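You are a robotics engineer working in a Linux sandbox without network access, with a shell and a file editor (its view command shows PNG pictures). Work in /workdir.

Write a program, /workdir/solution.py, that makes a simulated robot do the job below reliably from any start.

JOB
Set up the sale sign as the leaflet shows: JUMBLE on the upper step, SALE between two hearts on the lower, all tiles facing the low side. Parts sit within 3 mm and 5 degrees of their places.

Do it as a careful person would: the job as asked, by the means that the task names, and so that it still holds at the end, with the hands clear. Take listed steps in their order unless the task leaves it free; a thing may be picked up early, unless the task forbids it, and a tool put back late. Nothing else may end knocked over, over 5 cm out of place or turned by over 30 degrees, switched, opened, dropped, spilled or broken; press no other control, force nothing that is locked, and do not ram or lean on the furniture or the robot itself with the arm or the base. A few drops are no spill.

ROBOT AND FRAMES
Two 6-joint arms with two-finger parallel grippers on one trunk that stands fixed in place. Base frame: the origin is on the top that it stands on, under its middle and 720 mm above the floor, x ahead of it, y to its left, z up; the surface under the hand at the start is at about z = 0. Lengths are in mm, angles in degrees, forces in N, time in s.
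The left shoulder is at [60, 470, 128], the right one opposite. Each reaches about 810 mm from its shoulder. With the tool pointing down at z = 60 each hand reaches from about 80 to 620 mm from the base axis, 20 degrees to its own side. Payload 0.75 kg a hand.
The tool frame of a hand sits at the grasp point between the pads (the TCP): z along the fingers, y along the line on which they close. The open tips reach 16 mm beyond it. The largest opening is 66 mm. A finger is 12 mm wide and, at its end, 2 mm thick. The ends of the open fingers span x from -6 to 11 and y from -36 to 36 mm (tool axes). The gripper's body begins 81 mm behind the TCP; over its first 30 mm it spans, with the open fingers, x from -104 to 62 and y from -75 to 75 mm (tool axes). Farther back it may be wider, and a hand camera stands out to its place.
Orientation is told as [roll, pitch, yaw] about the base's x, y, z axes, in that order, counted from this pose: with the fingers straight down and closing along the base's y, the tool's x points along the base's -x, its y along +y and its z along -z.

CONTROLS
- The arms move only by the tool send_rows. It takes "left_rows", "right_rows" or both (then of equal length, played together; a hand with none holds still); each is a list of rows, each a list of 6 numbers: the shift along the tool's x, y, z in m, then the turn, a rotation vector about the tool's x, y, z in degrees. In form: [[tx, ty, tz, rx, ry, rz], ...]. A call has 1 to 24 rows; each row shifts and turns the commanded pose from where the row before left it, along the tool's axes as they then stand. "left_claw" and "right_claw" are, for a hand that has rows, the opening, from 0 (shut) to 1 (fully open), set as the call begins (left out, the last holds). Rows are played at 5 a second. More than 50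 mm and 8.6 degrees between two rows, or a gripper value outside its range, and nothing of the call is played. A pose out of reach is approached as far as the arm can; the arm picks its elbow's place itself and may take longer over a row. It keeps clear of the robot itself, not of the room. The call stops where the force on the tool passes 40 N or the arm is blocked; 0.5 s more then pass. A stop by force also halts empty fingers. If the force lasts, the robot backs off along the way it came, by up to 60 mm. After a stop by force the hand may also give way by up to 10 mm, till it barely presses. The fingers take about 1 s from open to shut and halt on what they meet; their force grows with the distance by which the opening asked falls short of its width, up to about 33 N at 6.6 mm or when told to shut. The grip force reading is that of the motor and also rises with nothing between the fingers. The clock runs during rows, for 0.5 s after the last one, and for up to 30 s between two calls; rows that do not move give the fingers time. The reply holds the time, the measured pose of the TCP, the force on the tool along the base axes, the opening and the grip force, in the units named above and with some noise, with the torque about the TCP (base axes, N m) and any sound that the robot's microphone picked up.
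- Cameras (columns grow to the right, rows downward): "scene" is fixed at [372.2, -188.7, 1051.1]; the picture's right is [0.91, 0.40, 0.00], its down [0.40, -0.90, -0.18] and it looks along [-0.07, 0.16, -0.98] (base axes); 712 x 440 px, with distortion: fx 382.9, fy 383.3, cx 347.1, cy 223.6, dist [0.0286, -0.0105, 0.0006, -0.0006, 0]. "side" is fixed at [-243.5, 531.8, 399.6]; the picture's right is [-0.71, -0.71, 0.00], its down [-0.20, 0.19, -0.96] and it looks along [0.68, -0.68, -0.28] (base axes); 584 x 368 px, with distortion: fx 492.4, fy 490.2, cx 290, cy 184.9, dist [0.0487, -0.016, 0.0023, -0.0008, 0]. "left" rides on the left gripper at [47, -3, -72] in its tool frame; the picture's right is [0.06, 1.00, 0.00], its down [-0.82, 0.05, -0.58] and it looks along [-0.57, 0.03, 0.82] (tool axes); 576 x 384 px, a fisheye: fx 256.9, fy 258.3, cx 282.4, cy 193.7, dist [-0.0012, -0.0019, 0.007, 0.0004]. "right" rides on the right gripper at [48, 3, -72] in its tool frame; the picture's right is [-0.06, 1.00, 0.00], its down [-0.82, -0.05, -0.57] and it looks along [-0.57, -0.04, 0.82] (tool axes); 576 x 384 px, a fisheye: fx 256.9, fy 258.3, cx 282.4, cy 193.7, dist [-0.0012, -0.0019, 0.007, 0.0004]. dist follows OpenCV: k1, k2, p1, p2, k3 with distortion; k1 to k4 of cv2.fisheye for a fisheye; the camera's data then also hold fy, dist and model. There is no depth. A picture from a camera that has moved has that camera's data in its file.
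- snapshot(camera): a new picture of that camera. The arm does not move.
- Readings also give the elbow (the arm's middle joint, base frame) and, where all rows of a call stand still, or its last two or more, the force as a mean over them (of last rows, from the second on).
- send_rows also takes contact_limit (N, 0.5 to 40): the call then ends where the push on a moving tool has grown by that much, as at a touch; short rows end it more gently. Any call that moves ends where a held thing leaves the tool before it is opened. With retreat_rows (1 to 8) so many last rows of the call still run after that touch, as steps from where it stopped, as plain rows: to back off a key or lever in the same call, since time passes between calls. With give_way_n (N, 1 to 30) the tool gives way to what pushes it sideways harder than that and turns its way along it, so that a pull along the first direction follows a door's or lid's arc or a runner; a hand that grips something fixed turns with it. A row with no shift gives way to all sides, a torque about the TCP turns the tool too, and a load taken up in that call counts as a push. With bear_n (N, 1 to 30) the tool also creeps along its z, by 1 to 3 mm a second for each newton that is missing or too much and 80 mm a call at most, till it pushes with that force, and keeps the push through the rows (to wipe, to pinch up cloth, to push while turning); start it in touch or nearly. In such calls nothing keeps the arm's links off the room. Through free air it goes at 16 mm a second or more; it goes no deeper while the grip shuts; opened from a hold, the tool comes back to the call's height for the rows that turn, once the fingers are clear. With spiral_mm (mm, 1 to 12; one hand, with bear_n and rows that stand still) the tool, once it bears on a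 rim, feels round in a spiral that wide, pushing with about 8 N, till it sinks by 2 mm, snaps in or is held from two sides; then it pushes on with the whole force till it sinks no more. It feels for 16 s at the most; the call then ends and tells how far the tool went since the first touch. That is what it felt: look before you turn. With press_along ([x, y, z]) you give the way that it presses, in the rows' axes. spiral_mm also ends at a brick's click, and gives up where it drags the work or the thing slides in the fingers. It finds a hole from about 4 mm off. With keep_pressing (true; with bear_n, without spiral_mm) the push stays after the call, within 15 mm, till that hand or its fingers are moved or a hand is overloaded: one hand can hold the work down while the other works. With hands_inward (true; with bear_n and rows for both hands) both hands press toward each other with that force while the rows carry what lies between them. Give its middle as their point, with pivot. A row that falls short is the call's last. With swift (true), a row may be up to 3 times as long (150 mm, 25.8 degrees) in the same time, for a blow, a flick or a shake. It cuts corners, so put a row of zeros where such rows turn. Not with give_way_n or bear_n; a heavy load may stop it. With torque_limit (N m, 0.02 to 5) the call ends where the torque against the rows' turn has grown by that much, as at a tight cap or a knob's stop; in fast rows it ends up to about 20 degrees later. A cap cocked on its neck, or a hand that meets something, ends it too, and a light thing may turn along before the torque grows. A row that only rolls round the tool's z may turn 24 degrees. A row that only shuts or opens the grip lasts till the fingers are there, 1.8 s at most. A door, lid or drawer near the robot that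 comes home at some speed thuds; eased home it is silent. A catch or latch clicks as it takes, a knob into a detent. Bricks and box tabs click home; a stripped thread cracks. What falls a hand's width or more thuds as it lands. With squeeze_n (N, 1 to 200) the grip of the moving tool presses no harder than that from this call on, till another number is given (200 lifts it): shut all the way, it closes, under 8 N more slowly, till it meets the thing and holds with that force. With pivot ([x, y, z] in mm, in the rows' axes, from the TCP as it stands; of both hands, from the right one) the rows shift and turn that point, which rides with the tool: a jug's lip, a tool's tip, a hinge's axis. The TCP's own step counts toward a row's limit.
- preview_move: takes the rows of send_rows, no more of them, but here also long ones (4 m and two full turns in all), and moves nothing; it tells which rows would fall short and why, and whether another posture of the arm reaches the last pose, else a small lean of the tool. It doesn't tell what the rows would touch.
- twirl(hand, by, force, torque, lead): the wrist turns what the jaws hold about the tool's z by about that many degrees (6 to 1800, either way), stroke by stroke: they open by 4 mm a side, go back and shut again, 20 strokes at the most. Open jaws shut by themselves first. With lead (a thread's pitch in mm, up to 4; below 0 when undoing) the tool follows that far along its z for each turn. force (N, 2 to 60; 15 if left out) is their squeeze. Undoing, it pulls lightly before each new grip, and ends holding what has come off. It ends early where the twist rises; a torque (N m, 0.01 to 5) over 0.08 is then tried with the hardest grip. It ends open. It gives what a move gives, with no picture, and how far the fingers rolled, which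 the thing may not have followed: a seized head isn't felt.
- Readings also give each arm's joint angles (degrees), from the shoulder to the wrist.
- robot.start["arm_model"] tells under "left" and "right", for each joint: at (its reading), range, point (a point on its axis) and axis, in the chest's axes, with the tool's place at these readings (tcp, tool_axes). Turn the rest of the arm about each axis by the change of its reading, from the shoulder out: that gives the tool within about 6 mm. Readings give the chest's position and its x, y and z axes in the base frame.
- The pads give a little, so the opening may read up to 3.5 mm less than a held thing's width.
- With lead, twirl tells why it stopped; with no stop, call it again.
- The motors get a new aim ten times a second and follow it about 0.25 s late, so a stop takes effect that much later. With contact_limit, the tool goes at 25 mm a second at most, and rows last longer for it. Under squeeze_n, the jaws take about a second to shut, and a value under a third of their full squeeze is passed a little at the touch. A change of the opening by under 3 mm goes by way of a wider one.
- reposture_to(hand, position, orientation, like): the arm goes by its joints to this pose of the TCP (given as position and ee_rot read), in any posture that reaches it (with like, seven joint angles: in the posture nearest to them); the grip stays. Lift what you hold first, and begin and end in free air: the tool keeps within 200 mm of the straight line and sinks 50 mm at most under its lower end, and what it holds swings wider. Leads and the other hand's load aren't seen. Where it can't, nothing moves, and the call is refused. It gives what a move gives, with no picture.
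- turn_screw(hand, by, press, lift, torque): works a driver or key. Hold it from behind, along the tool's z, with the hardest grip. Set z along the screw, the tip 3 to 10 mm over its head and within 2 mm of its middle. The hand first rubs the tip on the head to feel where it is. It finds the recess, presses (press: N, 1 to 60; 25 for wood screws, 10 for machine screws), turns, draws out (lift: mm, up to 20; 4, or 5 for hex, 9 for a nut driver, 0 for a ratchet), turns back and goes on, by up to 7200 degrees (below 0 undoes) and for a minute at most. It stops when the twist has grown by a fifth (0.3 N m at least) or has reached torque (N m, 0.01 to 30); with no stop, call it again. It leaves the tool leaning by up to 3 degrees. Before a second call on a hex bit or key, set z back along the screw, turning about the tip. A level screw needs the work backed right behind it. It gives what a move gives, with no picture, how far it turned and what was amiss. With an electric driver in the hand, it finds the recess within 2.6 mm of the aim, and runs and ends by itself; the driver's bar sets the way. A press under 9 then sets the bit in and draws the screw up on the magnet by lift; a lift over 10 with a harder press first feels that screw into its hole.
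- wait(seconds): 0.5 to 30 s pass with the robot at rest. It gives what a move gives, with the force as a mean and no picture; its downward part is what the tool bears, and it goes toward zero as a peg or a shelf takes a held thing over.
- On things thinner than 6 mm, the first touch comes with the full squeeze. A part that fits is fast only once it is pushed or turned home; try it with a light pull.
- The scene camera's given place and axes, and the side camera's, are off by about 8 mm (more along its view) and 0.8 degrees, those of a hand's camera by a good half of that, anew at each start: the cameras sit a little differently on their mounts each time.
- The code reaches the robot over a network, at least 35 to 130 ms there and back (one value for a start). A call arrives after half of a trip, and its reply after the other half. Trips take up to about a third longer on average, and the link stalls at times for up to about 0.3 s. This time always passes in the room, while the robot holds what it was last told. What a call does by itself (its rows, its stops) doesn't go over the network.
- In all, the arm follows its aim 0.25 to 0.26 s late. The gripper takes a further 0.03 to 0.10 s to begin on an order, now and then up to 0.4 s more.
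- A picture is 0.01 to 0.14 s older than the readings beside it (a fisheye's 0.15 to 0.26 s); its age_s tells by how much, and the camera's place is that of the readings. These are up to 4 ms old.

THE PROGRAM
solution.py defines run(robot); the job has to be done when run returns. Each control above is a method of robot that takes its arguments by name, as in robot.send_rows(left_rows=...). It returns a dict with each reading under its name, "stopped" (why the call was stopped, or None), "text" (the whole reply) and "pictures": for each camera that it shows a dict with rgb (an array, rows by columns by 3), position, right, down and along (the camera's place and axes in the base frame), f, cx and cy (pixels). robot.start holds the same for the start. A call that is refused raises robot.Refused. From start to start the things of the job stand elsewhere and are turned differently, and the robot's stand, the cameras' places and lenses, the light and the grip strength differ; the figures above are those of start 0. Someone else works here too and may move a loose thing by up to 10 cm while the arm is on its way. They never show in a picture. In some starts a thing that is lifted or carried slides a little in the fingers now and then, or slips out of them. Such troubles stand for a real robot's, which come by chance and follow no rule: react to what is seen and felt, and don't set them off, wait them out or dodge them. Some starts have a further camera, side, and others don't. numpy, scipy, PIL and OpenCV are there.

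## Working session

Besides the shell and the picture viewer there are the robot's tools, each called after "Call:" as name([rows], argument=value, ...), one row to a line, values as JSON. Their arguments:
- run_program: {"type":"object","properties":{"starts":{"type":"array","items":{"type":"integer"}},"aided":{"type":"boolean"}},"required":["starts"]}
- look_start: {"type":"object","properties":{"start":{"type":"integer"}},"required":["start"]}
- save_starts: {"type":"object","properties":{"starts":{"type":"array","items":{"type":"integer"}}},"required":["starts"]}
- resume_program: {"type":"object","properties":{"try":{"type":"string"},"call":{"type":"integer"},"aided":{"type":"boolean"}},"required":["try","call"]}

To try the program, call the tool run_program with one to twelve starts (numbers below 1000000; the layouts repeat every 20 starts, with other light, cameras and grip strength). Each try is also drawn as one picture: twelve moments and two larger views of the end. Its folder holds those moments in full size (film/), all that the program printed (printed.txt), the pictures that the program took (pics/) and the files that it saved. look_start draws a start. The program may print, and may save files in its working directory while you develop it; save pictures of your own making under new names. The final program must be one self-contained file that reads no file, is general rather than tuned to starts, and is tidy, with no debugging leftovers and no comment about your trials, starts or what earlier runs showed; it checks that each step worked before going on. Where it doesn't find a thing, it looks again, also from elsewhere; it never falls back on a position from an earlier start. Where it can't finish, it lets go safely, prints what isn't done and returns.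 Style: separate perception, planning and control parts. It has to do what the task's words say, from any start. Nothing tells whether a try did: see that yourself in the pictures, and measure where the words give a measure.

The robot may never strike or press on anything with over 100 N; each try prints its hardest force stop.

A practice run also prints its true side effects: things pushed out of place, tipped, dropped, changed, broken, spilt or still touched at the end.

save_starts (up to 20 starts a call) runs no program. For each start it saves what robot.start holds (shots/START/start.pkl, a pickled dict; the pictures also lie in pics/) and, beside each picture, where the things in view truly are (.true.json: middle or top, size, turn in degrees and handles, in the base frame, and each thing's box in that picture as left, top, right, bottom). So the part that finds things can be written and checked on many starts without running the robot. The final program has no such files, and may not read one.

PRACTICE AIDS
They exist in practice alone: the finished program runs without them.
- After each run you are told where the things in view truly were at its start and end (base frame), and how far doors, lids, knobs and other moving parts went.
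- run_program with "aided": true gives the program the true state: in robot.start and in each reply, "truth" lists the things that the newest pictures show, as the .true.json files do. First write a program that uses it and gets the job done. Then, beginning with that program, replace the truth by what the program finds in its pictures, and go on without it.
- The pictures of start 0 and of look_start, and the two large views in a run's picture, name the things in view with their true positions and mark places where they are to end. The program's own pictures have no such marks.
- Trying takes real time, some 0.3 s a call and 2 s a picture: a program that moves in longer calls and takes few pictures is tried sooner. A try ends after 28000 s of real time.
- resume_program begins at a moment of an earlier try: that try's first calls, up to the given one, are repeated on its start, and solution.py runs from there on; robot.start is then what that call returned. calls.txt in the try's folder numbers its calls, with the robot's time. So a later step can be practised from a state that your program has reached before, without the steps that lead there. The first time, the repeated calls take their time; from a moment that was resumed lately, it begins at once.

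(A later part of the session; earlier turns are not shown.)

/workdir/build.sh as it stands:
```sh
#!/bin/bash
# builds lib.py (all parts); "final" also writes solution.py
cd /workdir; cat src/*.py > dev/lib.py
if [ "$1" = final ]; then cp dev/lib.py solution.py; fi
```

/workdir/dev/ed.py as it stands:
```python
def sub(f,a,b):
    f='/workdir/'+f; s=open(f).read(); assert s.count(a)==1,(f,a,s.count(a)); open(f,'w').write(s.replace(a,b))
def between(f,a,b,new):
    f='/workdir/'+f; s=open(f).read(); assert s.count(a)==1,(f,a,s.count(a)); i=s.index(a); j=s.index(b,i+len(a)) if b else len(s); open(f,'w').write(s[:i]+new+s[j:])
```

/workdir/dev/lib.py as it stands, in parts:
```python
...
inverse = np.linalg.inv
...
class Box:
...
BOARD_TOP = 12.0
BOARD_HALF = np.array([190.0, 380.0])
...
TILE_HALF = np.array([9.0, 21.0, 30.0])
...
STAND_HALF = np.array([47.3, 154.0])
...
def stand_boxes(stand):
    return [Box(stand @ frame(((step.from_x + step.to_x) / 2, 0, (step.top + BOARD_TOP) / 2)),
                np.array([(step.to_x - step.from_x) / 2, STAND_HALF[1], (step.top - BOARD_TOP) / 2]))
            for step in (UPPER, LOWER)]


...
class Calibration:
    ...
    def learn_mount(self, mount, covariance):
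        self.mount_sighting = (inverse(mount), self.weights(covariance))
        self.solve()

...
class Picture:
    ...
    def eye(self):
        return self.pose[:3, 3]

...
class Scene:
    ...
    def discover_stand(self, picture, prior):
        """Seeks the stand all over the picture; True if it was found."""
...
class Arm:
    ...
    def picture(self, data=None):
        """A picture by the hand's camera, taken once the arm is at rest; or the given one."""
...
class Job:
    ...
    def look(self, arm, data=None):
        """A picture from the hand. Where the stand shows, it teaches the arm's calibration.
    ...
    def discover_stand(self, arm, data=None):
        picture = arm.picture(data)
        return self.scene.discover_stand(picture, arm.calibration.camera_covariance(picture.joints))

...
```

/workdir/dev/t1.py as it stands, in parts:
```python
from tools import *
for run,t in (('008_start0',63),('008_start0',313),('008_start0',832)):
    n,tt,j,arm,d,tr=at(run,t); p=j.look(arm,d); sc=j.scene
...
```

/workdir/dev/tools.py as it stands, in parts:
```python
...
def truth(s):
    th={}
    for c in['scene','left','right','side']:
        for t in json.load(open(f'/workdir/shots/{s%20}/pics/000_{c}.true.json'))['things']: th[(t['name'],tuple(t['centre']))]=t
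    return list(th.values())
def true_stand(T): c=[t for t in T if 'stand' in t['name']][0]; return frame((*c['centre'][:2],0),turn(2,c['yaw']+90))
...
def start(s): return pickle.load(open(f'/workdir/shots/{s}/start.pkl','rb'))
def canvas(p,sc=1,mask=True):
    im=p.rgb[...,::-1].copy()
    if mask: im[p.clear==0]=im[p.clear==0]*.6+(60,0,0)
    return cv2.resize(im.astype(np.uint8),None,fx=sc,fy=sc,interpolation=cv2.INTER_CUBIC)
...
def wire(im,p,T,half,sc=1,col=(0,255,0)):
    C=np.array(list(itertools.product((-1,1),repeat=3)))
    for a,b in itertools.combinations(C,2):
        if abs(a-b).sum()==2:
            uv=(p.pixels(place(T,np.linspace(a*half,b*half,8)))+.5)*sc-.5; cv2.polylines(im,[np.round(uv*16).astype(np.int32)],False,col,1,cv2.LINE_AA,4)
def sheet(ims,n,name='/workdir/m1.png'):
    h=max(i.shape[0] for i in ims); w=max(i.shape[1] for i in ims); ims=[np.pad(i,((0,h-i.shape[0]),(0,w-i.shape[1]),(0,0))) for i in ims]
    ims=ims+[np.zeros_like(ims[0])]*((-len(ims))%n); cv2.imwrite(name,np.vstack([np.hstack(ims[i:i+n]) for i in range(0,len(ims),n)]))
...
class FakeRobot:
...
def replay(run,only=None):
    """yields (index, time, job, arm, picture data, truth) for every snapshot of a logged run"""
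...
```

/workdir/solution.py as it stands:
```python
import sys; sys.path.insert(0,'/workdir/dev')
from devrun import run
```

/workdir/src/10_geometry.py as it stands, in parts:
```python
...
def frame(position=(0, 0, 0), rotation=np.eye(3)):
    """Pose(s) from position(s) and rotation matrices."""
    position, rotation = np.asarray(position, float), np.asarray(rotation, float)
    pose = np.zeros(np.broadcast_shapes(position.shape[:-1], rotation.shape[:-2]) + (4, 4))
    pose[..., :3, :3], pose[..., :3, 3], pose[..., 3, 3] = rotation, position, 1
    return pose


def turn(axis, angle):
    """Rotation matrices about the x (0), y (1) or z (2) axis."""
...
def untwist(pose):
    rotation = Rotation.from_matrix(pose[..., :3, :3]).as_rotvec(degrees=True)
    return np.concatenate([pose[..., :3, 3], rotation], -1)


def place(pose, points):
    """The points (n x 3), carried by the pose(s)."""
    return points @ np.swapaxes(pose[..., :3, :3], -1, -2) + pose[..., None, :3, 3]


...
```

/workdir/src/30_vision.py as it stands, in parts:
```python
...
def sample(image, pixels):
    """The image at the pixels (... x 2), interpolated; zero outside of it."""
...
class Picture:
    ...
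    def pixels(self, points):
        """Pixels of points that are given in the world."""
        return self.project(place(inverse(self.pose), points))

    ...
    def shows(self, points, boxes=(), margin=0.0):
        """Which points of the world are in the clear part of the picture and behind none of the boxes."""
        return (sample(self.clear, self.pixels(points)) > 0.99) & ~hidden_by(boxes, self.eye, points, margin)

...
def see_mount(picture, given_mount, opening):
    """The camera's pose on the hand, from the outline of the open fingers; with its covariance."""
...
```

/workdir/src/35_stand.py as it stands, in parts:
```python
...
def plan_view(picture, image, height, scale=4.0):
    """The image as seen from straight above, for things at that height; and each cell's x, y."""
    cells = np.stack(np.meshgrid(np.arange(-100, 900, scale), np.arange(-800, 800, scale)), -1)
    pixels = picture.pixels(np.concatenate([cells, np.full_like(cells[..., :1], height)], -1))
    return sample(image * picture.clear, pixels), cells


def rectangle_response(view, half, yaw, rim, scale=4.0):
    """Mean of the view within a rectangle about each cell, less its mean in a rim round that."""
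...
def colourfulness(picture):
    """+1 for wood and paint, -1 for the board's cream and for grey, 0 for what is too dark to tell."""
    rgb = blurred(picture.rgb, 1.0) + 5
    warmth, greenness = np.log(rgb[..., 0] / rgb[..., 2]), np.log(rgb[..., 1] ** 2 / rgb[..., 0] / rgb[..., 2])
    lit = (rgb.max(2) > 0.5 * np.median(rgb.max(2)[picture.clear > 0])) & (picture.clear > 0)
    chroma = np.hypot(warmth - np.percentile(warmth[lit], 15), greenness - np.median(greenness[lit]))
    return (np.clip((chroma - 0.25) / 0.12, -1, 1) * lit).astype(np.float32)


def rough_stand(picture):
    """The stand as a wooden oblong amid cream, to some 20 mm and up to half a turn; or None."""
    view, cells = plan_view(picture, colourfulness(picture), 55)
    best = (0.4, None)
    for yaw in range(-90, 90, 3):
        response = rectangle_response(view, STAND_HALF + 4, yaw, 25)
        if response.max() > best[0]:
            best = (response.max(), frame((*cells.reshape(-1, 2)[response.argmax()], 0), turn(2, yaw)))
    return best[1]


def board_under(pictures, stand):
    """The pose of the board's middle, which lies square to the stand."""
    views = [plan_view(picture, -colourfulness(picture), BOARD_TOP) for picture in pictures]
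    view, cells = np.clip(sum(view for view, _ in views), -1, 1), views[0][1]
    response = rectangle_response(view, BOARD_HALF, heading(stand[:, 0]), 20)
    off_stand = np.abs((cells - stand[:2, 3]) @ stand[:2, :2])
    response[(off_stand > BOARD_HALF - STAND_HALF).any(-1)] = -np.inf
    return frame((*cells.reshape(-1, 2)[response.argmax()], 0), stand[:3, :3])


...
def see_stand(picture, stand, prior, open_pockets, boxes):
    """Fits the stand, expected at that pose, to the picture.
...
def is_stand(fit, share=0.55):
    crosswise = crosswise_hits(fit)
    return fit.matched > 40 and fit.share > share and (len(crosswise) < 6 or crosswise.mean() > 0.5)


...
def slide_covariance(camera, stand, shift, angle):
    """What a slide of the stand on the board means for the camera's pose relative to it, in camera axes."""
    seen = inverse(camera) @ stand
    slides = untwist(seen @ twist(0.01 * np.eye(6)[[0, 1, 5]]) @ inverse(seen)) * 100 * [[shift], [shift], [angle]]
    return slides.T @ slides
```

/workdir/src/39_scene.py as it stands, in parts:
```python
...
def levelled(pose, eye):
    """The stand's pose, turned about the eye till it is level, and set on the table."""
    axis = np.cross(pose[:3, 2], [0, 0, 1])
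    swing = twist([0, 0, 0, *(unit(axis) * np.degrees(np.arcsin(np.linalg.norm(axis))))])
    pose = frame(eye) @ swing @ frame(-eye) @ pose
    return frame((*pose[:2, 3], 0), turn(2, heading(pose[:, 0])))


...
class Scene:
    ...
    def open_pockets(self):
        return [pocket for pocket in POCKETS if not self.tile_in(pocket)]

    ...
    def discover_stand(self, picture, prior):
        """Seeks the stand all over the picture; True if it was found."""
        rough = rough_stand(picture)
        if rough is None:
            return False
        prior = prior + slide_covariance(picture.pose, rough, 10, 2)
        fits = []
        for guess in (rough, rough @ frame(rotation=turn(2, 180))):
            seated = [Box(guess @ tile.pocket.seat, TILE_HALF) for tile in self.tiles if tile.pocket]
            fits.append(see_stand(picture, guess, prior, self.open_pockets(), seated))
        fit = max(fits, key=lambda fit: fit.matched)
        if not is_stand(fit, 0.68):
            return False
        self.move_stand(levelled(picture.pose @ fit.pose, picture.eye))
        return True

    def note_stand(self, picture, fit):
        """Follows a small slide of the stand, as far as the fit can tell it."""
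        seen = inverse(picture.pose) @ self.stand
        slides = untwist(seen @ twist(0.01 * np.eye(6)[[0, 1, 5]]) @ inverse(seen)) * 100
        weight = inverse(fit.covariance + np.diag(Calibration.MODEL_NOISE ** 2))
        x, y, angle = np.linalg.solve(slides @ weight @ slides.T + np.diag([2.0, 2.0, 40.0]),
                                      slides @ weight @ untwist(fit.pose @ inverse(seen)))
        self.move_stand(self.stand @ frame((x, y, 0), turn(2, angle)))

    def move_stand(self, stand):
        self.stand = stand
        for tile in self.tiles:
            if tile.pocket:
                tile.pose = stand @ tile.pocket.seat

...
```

```bash
cd /workdir && cat > dev/t_bear.py <<'EOF'
from tools import *
for s in range(20):
    st=start(s); T=truth(s); ts=true_stand(T); j=Job(FakeRobot(st)); out=[]
    pics=[]
    for h,a in j.arms.items():
        m=see_mount(a.picture(st['pictures'][h]),a.calibration.given_mount,a.opening)
        if m: a.calibration.learn_mount(*m)
        j.scene.stand=None
        ok=j.discover_stand(a,st['pictures'][h])
        out.append(f"{h} m{int(m is not None)} {ok} "+(' '.join(f'{x:5.1f}' for x in untwist(inverse(ts)@j.scene.stand)[[0,1,5]]) if ok else ''))
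        if ok: keep=j.scene.stand
    j.scene.stand=keep
    for h,a in j.arms.items():
        a.calibration.anchor=keep; p=j.look(a,st['pictures'][h]); pics.append(p); out.append(f'{p.last_fit.matched}/{p.last_fit.tried}')
    b=board_under(pics,keep)
    bt=[t for t in T if 'board' in t['name'] or 'mat' in t['name']]
    print(s,' | '.join(out),'board',(ts@inverse(keep)@b)[:2,3].round(),[t['centre'] for t in bt][:1],flush=True)
EOF
cd dev && time python t_bear.py
```

```text
0 right m1 True   4.0  -2.0  -1.0 | left m1 True  -8.1  -0.1  -1.8 | 391/399 | 254/259 board [ 412. -109.] [[345.0, -110.0, 6.0]]
1 right m1 True   7.7  -7.3   2.4 | left m1 True   3.3   2.9  -0.2 | 403/409 | 309/314 board [ 401. -107.] [[345.0, -110.0, 6.0]]
2 right m1 True   2.7  -3.5  -0.2 | left m1 True  -7.2  -2.1  -1.7 | 255/256 | 256/256 board [ 395. -157.] [[395.0, -160.0, 6.0]]
3 right m1 True   2.6   2.1   0.5 | left m1 True  -8.5  -3.0  -2.5 | 321/325 | 221/221 board [ 393. -112.] [[395.0, -110.0, 6.0]]
4 right m1 True   1.2   2.4  -1.8 | left m1 True  10.7   3.2   1.8 | 293/302 | 268/275 board [ 393. -108.] [[395.0, -110.0, 6.0]]
5 right m1 True  -0.7   2.1  -1.0 | left m1 True  -9.8   3.4  -3.3 | 315/331 | 262/264 board [ 398. -110.] [[395.0, -110.0, 6.0]]
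6 right m1 True   3.7  -2.3  -2.2 | left m1 True   3.4   2.1  -0.7 | 335/336 | 252/255 board [ 397. -110.] [[395.0, -110.0, 6.0]]
7 right m1 True   3.7 -10.3  -2.8 | left m1 True  27.9   5.8   4.3 | 309/312 | 204/207 board [ 396. -108.] [[395.0, -110.0, 6.0]]
8 right m1 True   6.7  -3.1  -0.6 | left m1 True  -7.0  -3.9  -2.2 | 256/257 | 204/208 board [ 391. -107.] [[395.0, -110.0, 6.0]]
9 right m1 True   3.4  -1.6   2.7 | left m1 True  18.0   4.4   2.4 | 277/278 | 251/254 board [ 394. -158.] [[395.0, -160.0, 6.0]]
10 right m1 True  -2.3   0.0  -3.4 | left m1 False  | 277/282 | 243/244 board [ 394. -106.] [[395.0, -110.0, 6.0]]
11 right m1 True   6.2  -6.5   1.0 | left m1 True   0.6   0.7  -0.1 | 278/283 | 217/217 board [ 395. -161.] [[395.0, -160.0, 6.0]]
12 right m1 True   3.2  -1.7  -1.4 | left m1 True   4.5   4.1  -0.5 | 380/386 | 265/265 board [ 400. -159.] [[345.0, -160.0, 6.0]]
13 right m1 True   3.7  -0.8  -1.2 | left m1 True   0.3  -2.6  -2.3 | 298/303 | 197/202 board [ 396. -108.] [[395.0, -110.0, 6.0]]
14 right m1 True   6.7  -4.5  -0.6 | left m1 True -12.9  -6.9  -2.5 | 378/385 | 294/295 board [ 401. -109.] [[345.0, -110.0, 6.0]]
15 right m1 True   3.2  -2.7   0.3 | left m1 True   2.6   2.6  -0.9 | 280/286 | 245/251 board [ 393. -110.] [[395.0, -110.0, 6.0]]
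16 right m1 True   4.2  -0.8  -1.6 | left m1 True   2.3   0.6  -0.2 | 276/290 | 296/298 board [ 346. -113.] [[345.0, -110.0, 6.0]]
17 right m1 False  | left m1 False  | 334/345 | 250/255 board [ 396. -109.] [[395.0, -110.0, 6.0]]
18 right m1 True  11.3 -17.4  -5.1 | left m1 True   9.8  -0.1   1.2 | 239/255 | 257/263 board [ 394. -108.] [[395.0, -110.0, 6.0]]
19 right m1 True  10.2 -12.3  -5.8 | left m1 True  -6.2  -2.7  -0.7 | 305/306 | 207/208 board [ 394. -109.] [[395.0, -110.0, 6.0]]
real	0m32.278s
user	0m31.756s
sys	0m1.160s
```

```bash
cd /workdir/dev && cat > t3.py <<'EOF'
from tools import *
ims=[]
for s,h in ((17,'right'),(17,'left'),(0,'right'),(10,'left')):
    st=start(s); j=Job(FakeRobot(st)); a=j.arms[h]
    m=see_mount(a.picture(st['pictures'][h]),a.calibration.given_mount,a.opening); a.calibration.learn_mount(*m)
    p=a.picture(st['pictures'][h]); c=colourfulness(p); r=rough_stand(p)
    im=canvas(p,1,False)
    if r is not None:
        for b in stand_boxes(r): wire(im,p,b.pose,b.half)
    ims+= [im,np.dstack([((c+1)*127).astype(np.uint8)]*3)]
    print(s,h,None if r is None else untwist(inverse(true_stand(truth(s)))@r))
sheet(ims,2)
EOF
python t3.py
```

```text
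17 right [357.  30.   0.   0.   0. -12.]
17 left [465. 338.   0.   0.   0.   6.]
0 right [  7. -26.   0.   0.   0.   0.]
10 left [481. 386.   0.   0.   0.   0.]
```

View /workdir/m1.png

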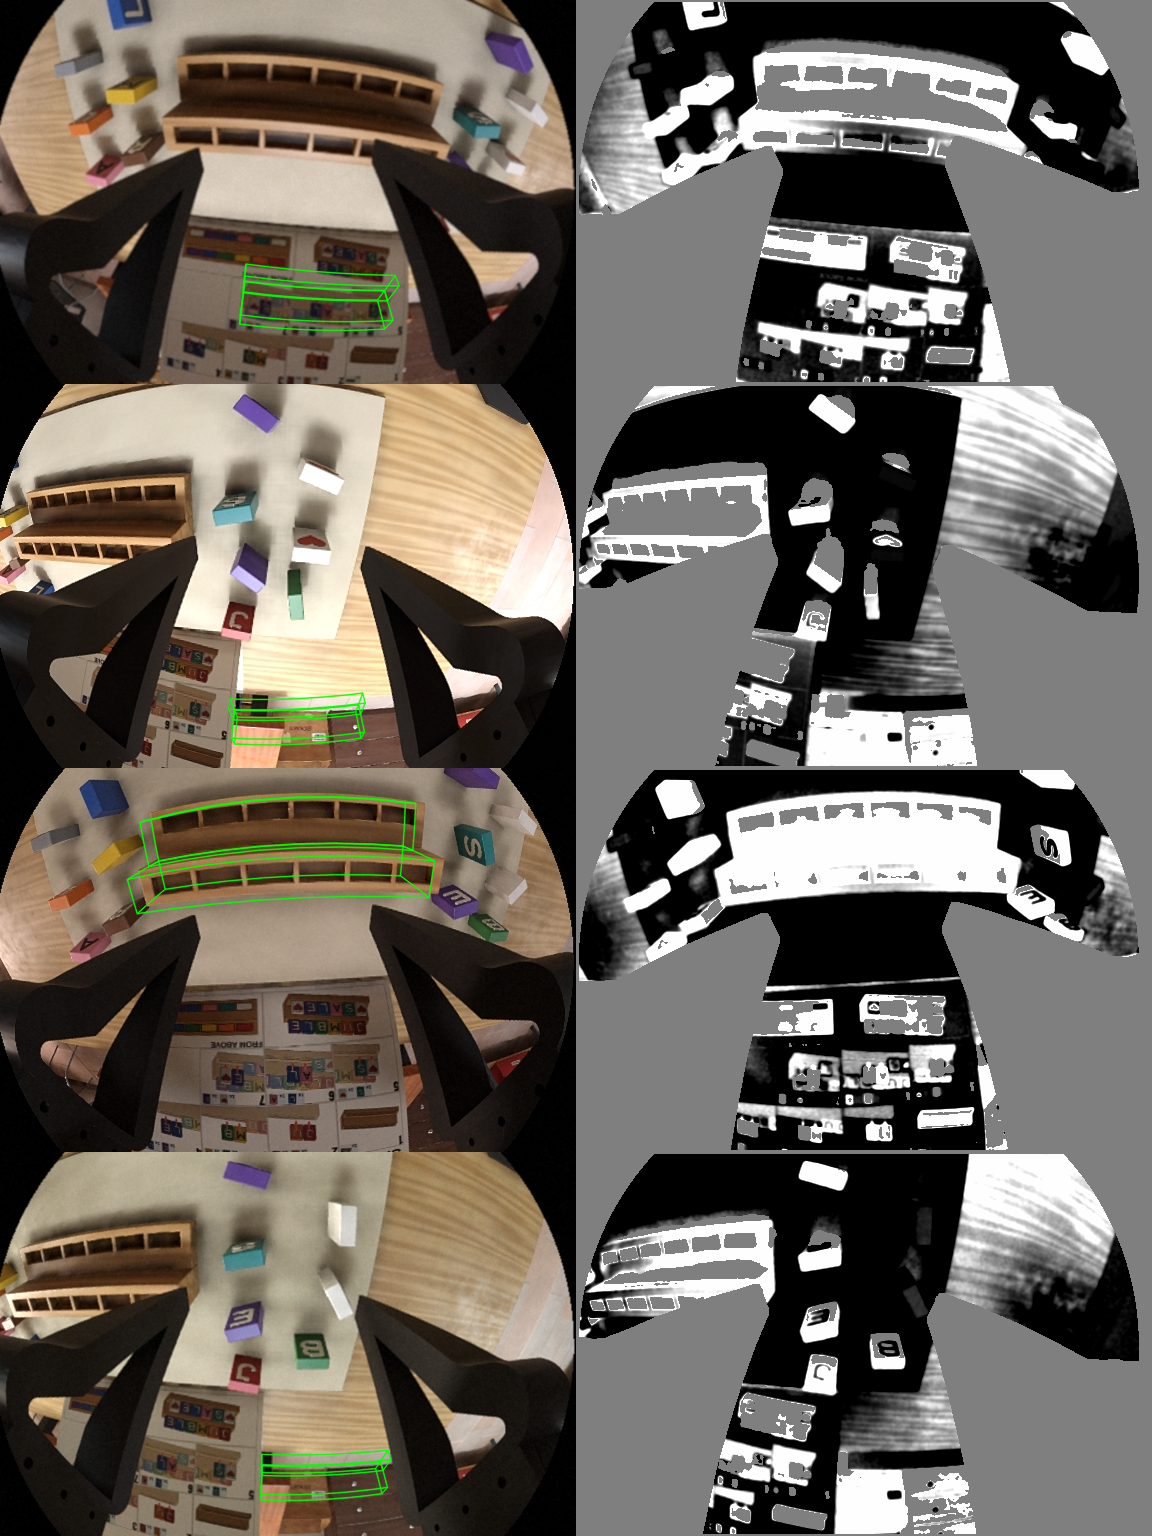

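```bash
cd /workdir && PYTHONPATH=dev python - <<'EOF'
from ed import *
sub('src/35_stand.py','''np.arange(-100, 900, scale), np.arange(-800, 800, scale)''','''np.arange(0, 720, scale), np.arange(-700, 700, scale)''')
sub('src/35_stand.py','''    return (np.clip((chroma - 0.25) / 0.12, -1, 1) * lit).astype(np.float32)''','''    return (np.clip((chroma - 0.25) / 0.12, -1, 1) * (rgb.max(2) > 30)).astype(np.float32)''')
between('src/35_stand.py','def rough_stand(picture):','def board_under','''def rough_stands(picture):
    """Wooden oblongs amid cream, the clearest first: poses good to some 20 mm and up to half a turn."""
    view, cells = plan_view(picture, colourfulness(picture), 55)
    yaws = np.arange(-90, 90, 3)
    responses = np.array([rectangle_response(view, STAND_HALF + 4, yaw, 25) for yaw in yaws])
    for _ in range(3):
        turned, row, column = np.unravel_index(responses.argmax(), responses.shape)
        if responses.max() > 0.4:
            yield frame((*cells[row, column], 0), turn(2, yaws[turned]))
        responses[:, np.linalg.norm(cells - cells[row, column], axis=-1) < 60] = 0


''')
between('src/39_scene.py','''        rough = rough_stand(picture)''','    def note_stand','''        for rough in rough_stands(picture):
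            unsure = prior + slide_covariance(picture.pose, rough, 12, 2)
            fits = []
            for guess in (rough, rough @ frame(rotation=turn(2, 180))):
                seated = [Box(guess @ tile.pocket.seat, TILE_HALF) for tile in self.tiles if tile.pocket]
                fits.append(see_stand(picture, guess, unsure, self.open_pockets(), seated))
            fit = max(fits, key=lambda fit: fit.matched)
            if is_stand(fit, 0.68):
                self.move_stand(levelled(picture.pose @ fit.pose, picture.eye))
                return True
        return False

''')
EOF
./build.sh; cd dev; python t_bear.py; cat > t4.py <<'EOF'
# board estimate from the survey pictures of logged runs; stand discovery late in the run
from tools import *
for run in ('008_start0','008_start1','007_start11','008_start4'):
    pics=[]
    for n,t,j,arm,d,tr in replay(run,lambda n,t:n<=9):
        if j.scene.stand is None or j.surveyed: continue
        pics.append(j.look(arm,d)); last=j
    ts=true_stand(truth(int(run.split('start')[1])))
    print(run,len(pics),(ts@inverse(last.scene.stand)@board_under(pics,last.scene.stand))[:2,3],flush=True)
EOF
python t4.py
```

```text
0 right m1 True   4.0  -1.9  -1.0 | left m1 True  -8.1  -0.1  -1.8 | 391/399 | 254/259 board [ 412. -109.] [[345.0, -110.0, 6.0]]
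1 right m1 True   7.7  -7.3   2.4 | left m1 True   3.3   2.9  -0.2 | 404/409 | 309/314 board [ 401. -107.] [[345.0, -110.0, 6.0]]
2 right m1 True   2.7  -3.8  -0.1 | left m1 True  -7.2  -2.1  -1.7 | 255/256 | 256/256 board [ 395. -157.] [[395.0, -160.0, 6.0]]
3 right m1 True   2.6   2.1   0.5 | left m1 True  -8.5  -3.0  -2.5 | 321/325 | 221/221 board [ 393. -112.] [[395.0, -110.0, 6.0]]
4 right m1 True   1.2   2.4  -1.8 | left m1 True  10.7   3.2   1.8 | 293/302 | 268/275 board [ 393. -108.] [[395.0, -110.0, 6.0]]
5 right m1 True  -0.6   2.0  -1.0 | left m1 True  -9.8   3.4  -3.3 | 315/331 | 262/264 board [ 398. -110.] [[395.0, -110.0, 6.0]]
6 right m1 True   3.7  -2.3  -2.2 | left m1 True   3.5   2.1  -0.7 | 335/336 | 252/255 board [ 224. -108.] [[395.0, -110.0, 6.0]]
7 right m1 True   3.7 -10.3  -2.8 | left m1 True  28.0   5.8   4.3 | 309/312 | 204/207 board [ 397. -104.] [[395.0, -110.0, 6.0]]
8 right m1 False  | left m1 True  -7.0  -3.9  -2.2 | 256/257 | 204/208 board [ 391. -107.] [[395.0, -110.0, 6.0]]
9 right m1 True   3.4  -1.6   2.7 | left m1 True  18.0   4.4   2.4 | 277/278 | 251/254 board [ 394. -158.] [[395.0, -160.0, 6.0]]
10 right m1 True  -2.3   0.1  -3.4 | left m1 True  -4.4  -4.4  -1.1 | 277/282 | 242/242 board [ 396. -107.] [[395.0, -110.0, 6.0]]
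11 right m1 True   6.2  -6.6   1.0 | left m1 True   0.6   0.7  -0.1 | 278/283 | 217/217 board [ 395. -161.] [[395.0, -160.0, 6.0]]
12 right m1 True   3.2  -1.7  -1.4 | left m1 True   4.5   4.0  -0.5 | 380/386 | 265/265 board [ 396. -159.] [[345.0, -160.0, 6.0]]
13 right m1 True   3.7  -0.9  -1.2 | left m1 True   0.4  -2.6  -2.3 | 298/303 | 197/202 board [ 396. -108.] [[395.0, -110.0, 6.0]]
14 right m1 True   6.8  -4.4  -0.6 | left m1 True -13.0  -6.9  -2.5 | 378/385 | 295/295 board [ 401. -109.] [[345.0, -110.0, 6.0]]
15 right m1 True   3.3  -2.9   0.3 | left m1 True   2.6   2.6  -0.9 | 279/286 | 245/251 board [ 393. -110.] [[395.0, -110.0, 6.0]]
16 right m1 True   4.2  -0.9  -1.6 | left m1 True   2.4   0.6  -0.2 | 276/290 | 296/298 board [ 346. -113.] [[345.0, -110.0, 6.0]]
17 right m1 True   2.3 -10.0  -6.7 | left m1 True   1.2  -3.8  -0.8 | 323/334 | 243/248 board [396. 112.] [[395.0, -110.0, 6.0]]
18 right m1 True  11.4 -17.5  -5.1 | left m1 True   9.8  -0.1   1.2 | 239/255 | 256/263 board [ 394. -108.] [[395.0, -110.0, 6.0]]
19 right m1 True  10.2 -12.5  -5.8 | left m1 True  -6.3  -2.8  -0.7 | 305/306 | 207/208 board [ 394. -109.] [[395.0, -110.0, 6.0]]
008_start0 8 [ 344.32 -109.72]
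008_start1 8 [343.71 -25.8 ]
007_start11 7 [ 392.77 -161.67]
008_start4 8 [ 395.23 -109.37]
```

```bash
cd /workdir && PYTHONPATH=dev python - <<'EOF'
from ed import *
between('src/35_stand.py','def board_under','def stand_edges','''def board_under(pictures, stand):
    """The pose of the board's middle: it lies square to the stand, and its opposite edges show as two lines."""
    middle = np.zeros(3)
    shifts, along = np.arange(-110, 111, 2.0), np.linspace(-0.7, 0.7, 60)
    for axis in (0, 1):
        support = np.zeros(len(shifts))
        for picture, side in itertools.product(pictures, (-1, 1)):
            lines = np.full((len(shifts), len(along), 3), BOARD_TOP)
            lines[..., axis] = shifts[:, None] + side * BOARD_HALF[axis]
            lines[..., 1 - axis] = along * BOARD_HALF[1 - axis]
            image = np.dstack([np.log(picture.rgb + 10), colourfulness(picture) * 0.2, picture.clear])
            inside, outside = (sample(image, picture.pixels(place(stand, lines + out * side * np.eye(3)[axis])))
                               for out in (-5, 7))
            seen = inside[..., -1:] * outside[..., -1:] > 0.99
            step = np.linalg.norm((np.tanh(5 * (inside - outside)) * seen).mean(1), axis=-1)
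            support += step * (inside[..., 3] < 0).mean(1)
        middle[axis] = shifts[support.argmax()]
    return stand @ frame(middle)


''')
EOF
./build.sh; cd dev; python t_bear.py | sed 's/.*| //' ; python t4.py
```

```text
254/259 board [ 215. -110.] [[345.0, -110.0, 6.0]]
309/314 board [ 217. -114.] [[345.0, -110.0, 6.0]]
256/256 board [ 401. -162.] [[395.0, -160.0, 6.0]]
221/221 board [ 397. -114.] [[395.0, -110.0, 6.0]]
268/275 board [ 397. -110.] [[395.0, -110.0, 6.0]]
262/264 board [ 393. -110.] [[395.0, -110.0, 6.0]]
252/255 board [ 397. -112.] [[395.0, -110.0, 6.0]]
204/207 board [ 399. -106.] [[395.0, -110.0, 6.0]]
204/208 board [ 399. -116.] [[395.0, -110.0, 6.0]]
251/254 board [ 397. -160.] [[395.0, -160.0, 6.0]]
242/242 board [ 397. -110.] [[395.0, -110.0, 6.0]]
217/217 board [ 395. -160.] [[395.0, -160.0, 6.0]]
265/265 board [ 221. -158.] [[345.0, -160.0, 6.0]]
197/202 board [ 399. -110.] [[395.0, -110.0, 6.0]]
295/295 board [ 339. -110.] [[345.0, -110.0, 6.0]]
245/251 board [ 397. -110.] [[395.0, -110.0, 6.0]]
296/298 board [ 353. -108.] [[345.0, -110.0, 6.0]]
243/248 board [ 399. -112.] [[395.0, -110.0, 6.0]]
256/263 board [ 401. -112.] [[395.0, -110.0, 6.0]]
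207/208 board [ 399. -112.] [[395.0, -110.0, 6.0]]
008_start0 8 [ 345. -112.]
008_start1 8 [ 345. -108.]
007_start11 7 [ 393. -160.]
008_start4 8 [ 395. -110.]
```

```bash
cd /workdir && PYTHONPATH=dev python - <<'EOF'
from ed import *
between('src/35_stand.py','def board_under','def stand_edges','''def board_under(pictures, stand):
    """The pose of the board's middle: it lies square to the stand, and its opposite edges show as two lines."""
    shifts, along = np.arange(-80, 81, 2.0), np.linspace(-0.85, 0.85, 60)
    support = np.zeros((2, len(shifts)))
    for picture in pictures:
        image = np.dstack([np.log(picture.rgb + 10), 0.2 * colourfulness(picture)])
        for axis, side in itertools.product((0, 1), (-1, 1)):
            lines = np.full((2, len(shifts), len(along), 3), BOARD_TOP)
            lines[..., axis] = shifts[:, None] + side * (BOARD_HALF[axis] + np.reshape([-5, 7], (2, 1, 1)))
            lines[..., 1 - axis] = along * BOARD_HALF[1 - axis]
            points = place(stand, lines.reshape(-1, 3))
            seen = picture.shows(points, stand_boxes(stand), 12).reshape(lines.shape[:-1]).all(0)
            inside, outside = sample(image, picture.pixels(points)).reshape(*lines.shape[:-1], 4)
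            steps = np.tanh(5 * (inside - outside)) * (seen & (inside[..., 3] < 0))[..., None]
            support[axis] += np.linalg.norm(steps.mean(1), axis=-1)
    return stand @ frame((*shifts[support.argmax(1)], 0))


''')
EOF
./build.sh; cd dev; python t_bear.py | sed 's/.*| //' ; python t4.py
```

```text
254/259 board [ 341. -114.] [[345.0, -110.0, 6.0]]
309/314 board [ 343. -110.] [[345.0, -110.0, 6.0]]
256/256 board [ 397. -162.] [[395.0, -160.0, 6.0]]
221/221 board [ 397. -114.] [[395.0, -110.0, 6.0]]
268/275 board [ 395. -110.] [[395.0, -110.0, 6.0]]
262/264 board [ 395. -110.] [[395.0, -110.0, 6.0]]
252/255 board [ 397. -112.] [[395.0, -110.0, 6.0]]
204/207 board [ 397. -106.] [[395.0, -110.0, 6.0]]
204/208 board [ 399. -116.] [[395.0, -110.0, 6.0]]
251/254 board [ 395. -162.] [[395.0, -160.0, 6.0]]
242/242 board [ 397. -108.] [[395.0, -110.0, 6.0]]
217/217 board [ 395. -160.] [[395.0, -160.0, 6.0]]
265/265 board [ 345. -158.] [[345.0, -160.0, 6.0]]
197/202 board [ 399. -110.] [[395.0, -110.0, 6.0]]
295/295 board [ 341. -110.] [[345.0, -110.0, 6.0]]
245/251 board [ 395. -110.] [[395.0, -110.0, 6.0]]
296/298 board [ 353. -110.] [[345.0, -110.0, 6.0]]
243/248 board [ 399. -112.] [[395.0, -110.0, 6.0]]
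256/263 board [ 397. -112.] [[395.0, -110.0, 6.0]]
207/208 board [ 399. -110.] [[395.0, -110.0, 6.0]]
008_start0 8 [ 345. -112.]
008_start1 8 [ 345. -110.]
007_start11 7 [ 395. -160.]
008_start4 8 [ 395. -110.]
```

```bash
cd /workdir; cat solution.py
```

```text
import sys; sys.path.insert(0,'/workdir/dev')
from devrun import run
```

Call:
run_program(starts=[5,8,10,14,17,18], aided=true)

```text
start 5: the program ran to its end; ended at 709 s after 470 calls; force stops 0; side effects: none; picture: runs/009_start5/film.png
truly, at the start (base frame, mm): red letter tile middle [525.0, 108.0, 42.0], turned -99.0 degrees; orange letter tile middle [395.0, -415.0, 42.0], turned -88.0 degrees; yellow letter tile middle [370.0, -345.0, 42.0], turned 44.0 degrees; green letter tile middle [480.0, 195.0, 42.0], turned -86.0 degrees; blue letter tile middle [270.0, -328.0, 42.0], turned -85.0 degrees; purple letter tile middle [270.0, 108.0, 42.0], turned -106.0 degrees; heart tile middle [310.0, 195.0, 42.0], turned -108.0 degrees; teal letter tile middle [368.0, 123.0, 42.0], turned -116.0 degrees; pink letter tile middle [480.0, -415.0, 42.0], turned -99.0 degrees; blue letter tile middle [525.0, -328.0, 42.0], turned -100.0 degrees; purple letter tile middle [440.0, 108.0, 42.0], turned -72.0 degrees; heart tile middle [395.0, 195.0, 42.0], turned -91.0 degrees; stepped sign stand middle [367.0, -110.0, 51.0], turned -90.0 degrees; cream job board middle [395.0, -110.0, 6.0], turned -90.0 degrees; brown letter tile middle [440.0, -328.0, 42.0], turned -78.0 degrees; grey letter tile middle [310.0, -415.0, 42.0], turned -91.0 degrees
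truly, at the end (base frame, mm): red letter tile middle [395.0, 10.0, 106.0], turned -90.0 degrees; orange letter tile middle [395.0, -38.0, 106.0], turned -90.0 degrees; yellow letter tile middle [394.0, -86.0, 106.0], turned -90.0 degrees; green letter tile middle [395.0, -134.0, 106.0], turned -90.0 degrees; blue letter tile middle [395.0, -182.0, 106.0], turned -90.0 degrees; purple letter tile middle [339.0, -182.0, 56.0], turned -90.0 degrees; heart tile middle [339.0, -231.0, 56.0], turned -90.0 degrees; teal letter tile middle [339.0, -38.0, 56.0], turned -89.0 degrees; pink letter tile middle [339.0, -87.0, 56.0], turned -90.0 degrees; blue letter tile middle [339.0, -134.0, 56.0], turned -90.0 degrees; purple letter tile middle [395.0, -230.0, 106.0], turned -90.0 degrees; heart tile middle [339.0, 10.0, 56.0], turned -90.0 degrees; grey letter tile middle [310.0, -415.0, 42.0], turned -91.0 degrees; brown letter tile middle [440.0, -328.0, 42.0], turned -78.0 degrees; stepped sign stand middle [367.0, -110.0, 51.0], turned -90.0 degrees; cream job board middle [395.0, -110.0, 6.0], turned -90.0 degrees
The sign is set up.

start 8: the program ran to its end; ended at 1154 s after 831 calls; force stops 0; side effects: none; picture: runs/009_start8/film.png
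truly, at the start (base frame, mm): red letter tile middle [525.0, 108.0, 42.0], turned -99.0 degrees; orange letter tile middle [395.0, -415.0, 42.0], turned -88.0 degrees; yellow letter tile middle [355.0, -328.0, 42.0], turned -95.0 degrees; green letter tile middle [480.0, 195.0, 42.0], turned -86.0 degrees; blue letter tile middle [270.0, -328.0, 42.0], turned -85.0 degrees; purple letter tile middle [270.0, 108.0, 42.0], turned -106.0 degrees; heart tile middle [310.0, 195.0, 42.0], turned -108.0 degrees; teal letter tile middle [373.0, 124.0, 42.0], turned 17.0 degrees; pink letter tile middle [480.0, -415.0, 42.0], turned -99.0 degrees; blue letter tile middle [545.0, -312.0, 42.0], turned 66.0 degrees; purple letter tile middle [440.0, 108.0, 42.0], turned -72.0 degrees; heart tile middle [395.0, 195.0, 42.0], turned -91.0 degrees; stepped sign stand middle [367.0, -110.0, 51.0], turned -90.0 degrees; cream job board middle [395.0, -110.0, 6.0], turned -90.0 degrees; brown letter tile middle [440.0, -328.0, 42.0], turned -78.0 degrees; grey letter tile middle [310.0, -415.0, 42.0], turned -91.0 degrees
truly, at the end (base frame, mm): red letter tile middle [395.0, 10.0, 106.0], turned -90.0 degrees; orange letter tile middle [395.0, -39.0, 106.0], turned -90.0 degrees; yellow letter tile middle [395.0, -86.0, 106.0], turned -90.0 degrees; green letter tile middle [395.0, -134.0, 106.0], turned -90.0 degrees; blue letter tile middle [395.0, -182.0, 106.0], turned -90.0 degrees; purple letter tile middle [338.0, -182.0, 56.0], turned -90.0 degrees; heart tile middle [339.0, -231.0, 56.0], turned -90.0 degrees; teal letter tile middle [339.0, -39.0, 56.0], turned -90.0 degrees; pink letter tile middle [339.0, -86.0, 56.0], turned -90.0 degrees; blue letter tile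 middle [339.0, -134.0, 56.0], turned -90.0 degrees; purple letter tile middle [395.0, -231.0, 106.0], turned -90.0 degrees; heart tile middle [339.0, 10.0, 56.0], turned -90.0 degrees; grey letter tile middle [310.0, -415.0, 42.0], turned -91.0 degrees; stepped sign stand middle [367.0, -110.0, 51.0], turned -90.0 degrees; brown letter tile middle [440.0, -328.0, 42.0], turned -78.0 degrees; cream job board middle [395.0, -110.0, 6.0], turned -90.0 degrees
J in pocket 1 of the upper step: the tile did not go in
J in pocket 1 of the upper step: the pocket is out of reach
J in pocket 1 of the upper step: the tile did not go in
U in pocket 2 of the upper step: the tile did not go in
EXCEPTION

start 10: the program ran to its end; ended at 687 s after 469 calls; force stops 0; side effects: none; picture: runs/009_start10/film.png
truly, at the start (base frame, mm): red letter tile middle [525.0, 108.0, 42.0], turned -99.0 degrees; orange letter tile middle [395.0, -415.0, 42.0], turned -88.0 degrees; yellow letter tile middle [361.0, -348.0, 42.0], turned 53.0 degrees; green letter tile middle [480.0, 195.0, 42.0], turned -86.0 degrees; blue letter tile middle [251.0, -339.0, 42.0], turned -31.0 degrees; purple letter tile middle [270.0, 108.0, 42.0], turned -106.0 degrees; heart tile middle [311.0, 208.0, 42.0], turned -174.0 degrees; teal letter tile middle [355.0, 108.0, 42.0], turned -78.0 degrees; pink letter tile middle [472.0, -429.0, 42.0], turned -126.0 degrees; blue letter tile middle [512.0, -349.0, 42.0], turned -64.0 degrees; purple letter tile middle [440.0, 108.0, 42.0], turned -72.0 degrees; heart tile middle [394.0, 213.0, 42.0], turned -146.0 degrees; stepped sign stand middle [367.0, -110.0, 51.0], turned -90.0 degrees; cream job board middle [395.0,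 -110.0, 6.0], turned -90.0 degrees; brown letter tile middle [440.0, -328.0, 42.0], turned -78.0 degrees; grey letter tile middle [310.0, -415.0, 42.0], turned -91.0 degrees
truly, at the end (base frame, mm): red letter tile middle [395.0, 10.0, 106.0], turned -90.0 degrees; orange letter tile middle [395.0, -38.0, 106.0], turned -90.0 degrees; yellow letter tile middle [395.0, -86.0, 106.0], turned -90.0 degrees; green letter tile middle [395.0, -134.0, 106.0], turned -90.0 degrees; blue letter tile middle [395.0, -182.0, 106.0], turned -90.0 degrees; purple letter tile middle [339.0, -182.0, 56.0], turned -90.0 degrees; heart tile middle [339.0, 10.0, 56.0], turned -89.0 degrees; teal letter tile middle [339.0, -38.0, 56.0], turned -90.0 degrees; pink letter tile middle [339.0, -86.0, 56.0], turned -90.0 degrees; blue letter tile middle [339.0, -134.0, 56.0], turned -90.0 degrees; purple letter tile middle [395.0, -230.0, 106.0], turned -90.0 degrees; heart tile middle [339.0, -230.0, 56.0], turned -90.0 degrees; grey letter tile middle [310.0, -415.0, 42.0], turned -91.0 degrees; brown letter tile middle [440.0, -328.0, 42.0], turned -78.0 degrees; stepped sign stand middle [367.0, -110.0, 51.0], turned -90.0 degrees; cream job board middle [395.0, -110.0, 6.0], turned -90.0 degrees
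The sign is set up.

start 14: the program ran to its end; ended at 696 s after 472 calls; force stops 0; side effects: none; picture: runs/009_start14/film.png
truly, at the start (base frame, mm): red letter tile middle [475.0, 108.0, 42.0], turned -99.0 degrees; orange letter tile middle [345.0, -415.0, 42.0], turned -88.0 degrees; yellow letter tile middle [305.0, -328.0, 42.0], turned -95.0 degrees; green letter tile middle [430.0, 179.0, 42.0], turned -144.0 degrees; blue letter tile middle [220.0, -328.0, 42.0], turned -85.0 degrees; purple letter tile middle [203.0, 93.0, 42.0], turned 129.0 degrees; heart tile middle [260.0, 195.0, 42.0], turned -108.0 degrees; teal letter tile middle [305.0, 108.0, 42.0], turned -78.0 degrees; pink letter tile middle [430.0, -415.0, 42.0], turned -99.0 degrees; blue letter tile middle [475.0, -328.0, 42.0], turned -100.0 degrees; purple letter tile middle [390.0, 108.0, 42.0], turned -72.0 degrees; heart tile middle [330.0, 175.0, 42.0], turned 53.0 degrees; stepped sign stand middle [317.0, -110.0, 51.0], turned -90.0 degrees; cream job board middle [345.0, -110.0, 6.0], turned -90.0 degrees; brown letter tile middle [390.0, -328.0, 42.0], turned -78.0 degrees; grey letter tile middle [260.0, -415.0, 42.0], turned -91.0 degrees
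truly, at the end (base frame, mm): red letter tile middle [345.0, 10.0, 106.0], turned -90.0 degrees; orange letter tile middle [345.0, -38.0, 106.0], turned -90.0 degrees; yellow letter tile middle [345.0, -86.0, 106.0], turned -90.0 degrees; green letter tile middle [345.0, -134.0, 106.0], turned -90.0 degrees; blue letter tile middle [345.0, -182.0, 106.0], turned -90.0 degrees; purple letter tile middle [289.0, -182.0, 56.0], turned -90.0 degrees; heart tile middle [289.0, -230.0, 56.0], turned -90.0 degrees; teal letter tile middle [289.0, -38.0, 56.0], turned -90.0 degrees; pink letter tile middle [289.0, -86.0, 56.0], turned -90.0 degrees; blue letter tile middle [289.0, -134.0, 56.0], turned -90.0 degrees; purple letter tile middle [345.0, -230.0, 106.0], turned -90.0 degrees; heart tile middle [289.0, 10.0, 56.0], turned -90.0 degrees; grey letter tile middle [260.0, -415.0, 42.0], turned -91.0 degrees; brown letter tile middle [390.0, -328.0, 42.0], turned -78.0 degrees; stepped sign stand middle [317.0, -110.0, 51.0], turned -90.0 degrees; cream job board middle [345.0, -110.0, 6.0], turned -90.0 degrees
The sign is set up.

start 17: the program ran to its end; ended at 725 s after 495 calls; force stops 0; side effects: none; picture: runs/009_start17/film.png
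truly, at the start (base frame, mm): red letter tile middle [525.0, 108.0, 42.0], turned -99.0 degrees; orange letter tile middle [395.0, -415.0, 42.0], turned -88.0 degrees; yellow letter tile middle [355.0, -328.0, 42.0], turned -95.0 degrees; green letter tile middle [469.0, 186.0, 42.0], turned 11.0 degrees; blue letter tile middle [256.0, -320.0, 42.0], turned -169.0 degrees; purple letter tile middle [251.0, 127.0, 42.0], turned -125.0 degrees; heart tile middle [310.0, 195.0, 42.0], turned -108.0 degrees; teal letter tile middle [355.0, 108.0, 42.0], turned -78.0 degrees; pink letter tile middle [480.0, -415.0, 42.0], turned -99.0 degrees; blue letter tile middle [525.0, -328.0, 42.0], turned -100.0 degrees; purple letter tile middle [432.0, 125.0, 42.0], turned 52.0 degrees; heart tile middle [395.0, 195.0, 42.0], turned -91.0 degrees; stepped sign stand middle [367.0, -110.0, 51.0], turned -90.0 degrees; cream job board middle [395.0, -110.0, 6.0], turned -90.0 degrees; brown letter tile middle [440.0, -328.0, 42.0], turned -78.0 degrees; grey letter tile middle [310.0, -415.0, 42.0], turned -91.0 degrees
truly, at the end (base frame, mm): red letter tile middle [395.0, 10.0, 106.0], turned -90.0 degrees; orange letter tile middle [395.0, -38.0, 106.0], turned -90.0 degrees; yellow letter tile middle [395.0, -86.0, 106.0], turned -90.0 degrees; green letter tile middle [395.0, -134.0, 106.0], turned -90.0 degrees; blue letter tile middle [395.0, -182.0, 106.0], turned -90.0 degrees; purple letter tile middle [339.0, -182.0, 56.0], turned -90.0 degrees; heart tile middle [339.0, -230.0, 56.0], turned -89.0 degrees; teal letter tile middle [339.0, -38.0, 56.0], turned -90.0 degrees; pink letter tile middle [339.0, -86.0, 56.0], turned -90.0 degrees; blue letter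 tile middle [339.0, -134.0, 56.0], turned -90.0 degrees; purple letter tile middle [395.0, -230.0, 106.0], turned -90.0 degrees; heart tile middle [339.0, 10.0, 56.0], turned -90.0 degrees; grey letter tile middle [310.0, -415.0, 42.0], turned -91.0 degrees; brown letter tile middle [440.0, -328.0, 42.0], turned -78.0 degrees; stepped sign stand middle [367.0, -110.0, 51.0], turned -90.0 degrees; cream job board middle [395.0, -110.0, 6.0], turned -90.0 degrees
The sign is set up.

start 18: the program ran to its end; ended at 677 s after 474 calls; force stops 0; side effects: none; picture: runs/009_start18/film.png
truly, at the start (base frame, mm): red letter tile middle [541.0, 89.0, 42.0], turned 74.0 degrees; orange letter tile middle [395.0, -415.0, 42.0], turned -88.0 degrees; yellow letter tile middle [355.0, -328.0, 42.0], turned -95.0 degrees; green letter tile middle [480.0, 195.0, 42.0], turned -86.0 degrees; blue letter tile middle [270.0, -328.0, 42.0], turned -85.0 degrees; purple letter tile middle [270.0, 108.0, 42.0], turned -106.0 degrees; heart tile middle [310.0, 195.0, 42.0], turned -108.0 degrees; teal letter tile middle [355.0, 108.0, 42.0], turned -78.0 degrees; pink letter tile middle [495.0, -433.0, 42.0], turned -95.0 degrees; blue letter tile middle [525.0, -328.0, 42.0], turned -100.0 degrees; purple letter tile middle [440.0, 108.0, 42.0], turned -72.0 degrees; heart tile middle [413.0, 194.0, 42.0], turned -178.0 degrees; stepped sign stand middle [367.0, -110.0, 51.0], turned -90.0 degrees; cream job board middle [395.0, -110.0, 6.0], turned -90.0 degrees; brown letter tile middle [440.0, -328.0, 42.0], turned -78.0 degrees; grey letter tile middle [310.0, -415.0, 42.0], turned -91.0 degrees
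truly, at the end (base frame, mm): red letter tile middle [395.0, 10.0, 106.0], turned -90.0 degrees; orange letter tile middle [395.0, -38.0, 106.0], turned -90.0 degrees; yellow letter tile middle [395.0, -86.0, 106.0], turned -90.0 degrees; green letter tile middle [395.0, -134.0, 106.0], turned -90.0 degrees; blue letter tile middle [395.0, -182.0, 106.0], turned -90.0 degrees; purple letter tile middle [339.0, -183.0, 56.0], turned -90.0 degrees; heart tile middle [339.0, -230.0, 56.0], turned -89.0 degrees; teal letter tile middle [339.0, -38.0, 56.0], turned -90.0 degrees; pink letter tile middle [339.0, -87.0, 56.0], turned -90.0 degrees; blue letter tile middle [339.0, -135.0, 56.0], turned -90.0 degrees; purple letter tile middle [395.0, -230.0, 106.0], turned -90.0 degrees; heart tile middle [338.0, 9.0, 56.0], turned -90.0 degrees; grey letter tile middle [310.0, -415.0, 42.0], turned -91.0 degrees; brown letter tile middle [440.0, -328.0, 42.0], turned -78.0 degrees; stepped sign stand middle [367.0, -111.0, 51.0], turned -90.0 degrees; cream job board middle [395.0, -110.0, 6.0], turned -90.0 degrees
The sign is set up.
```

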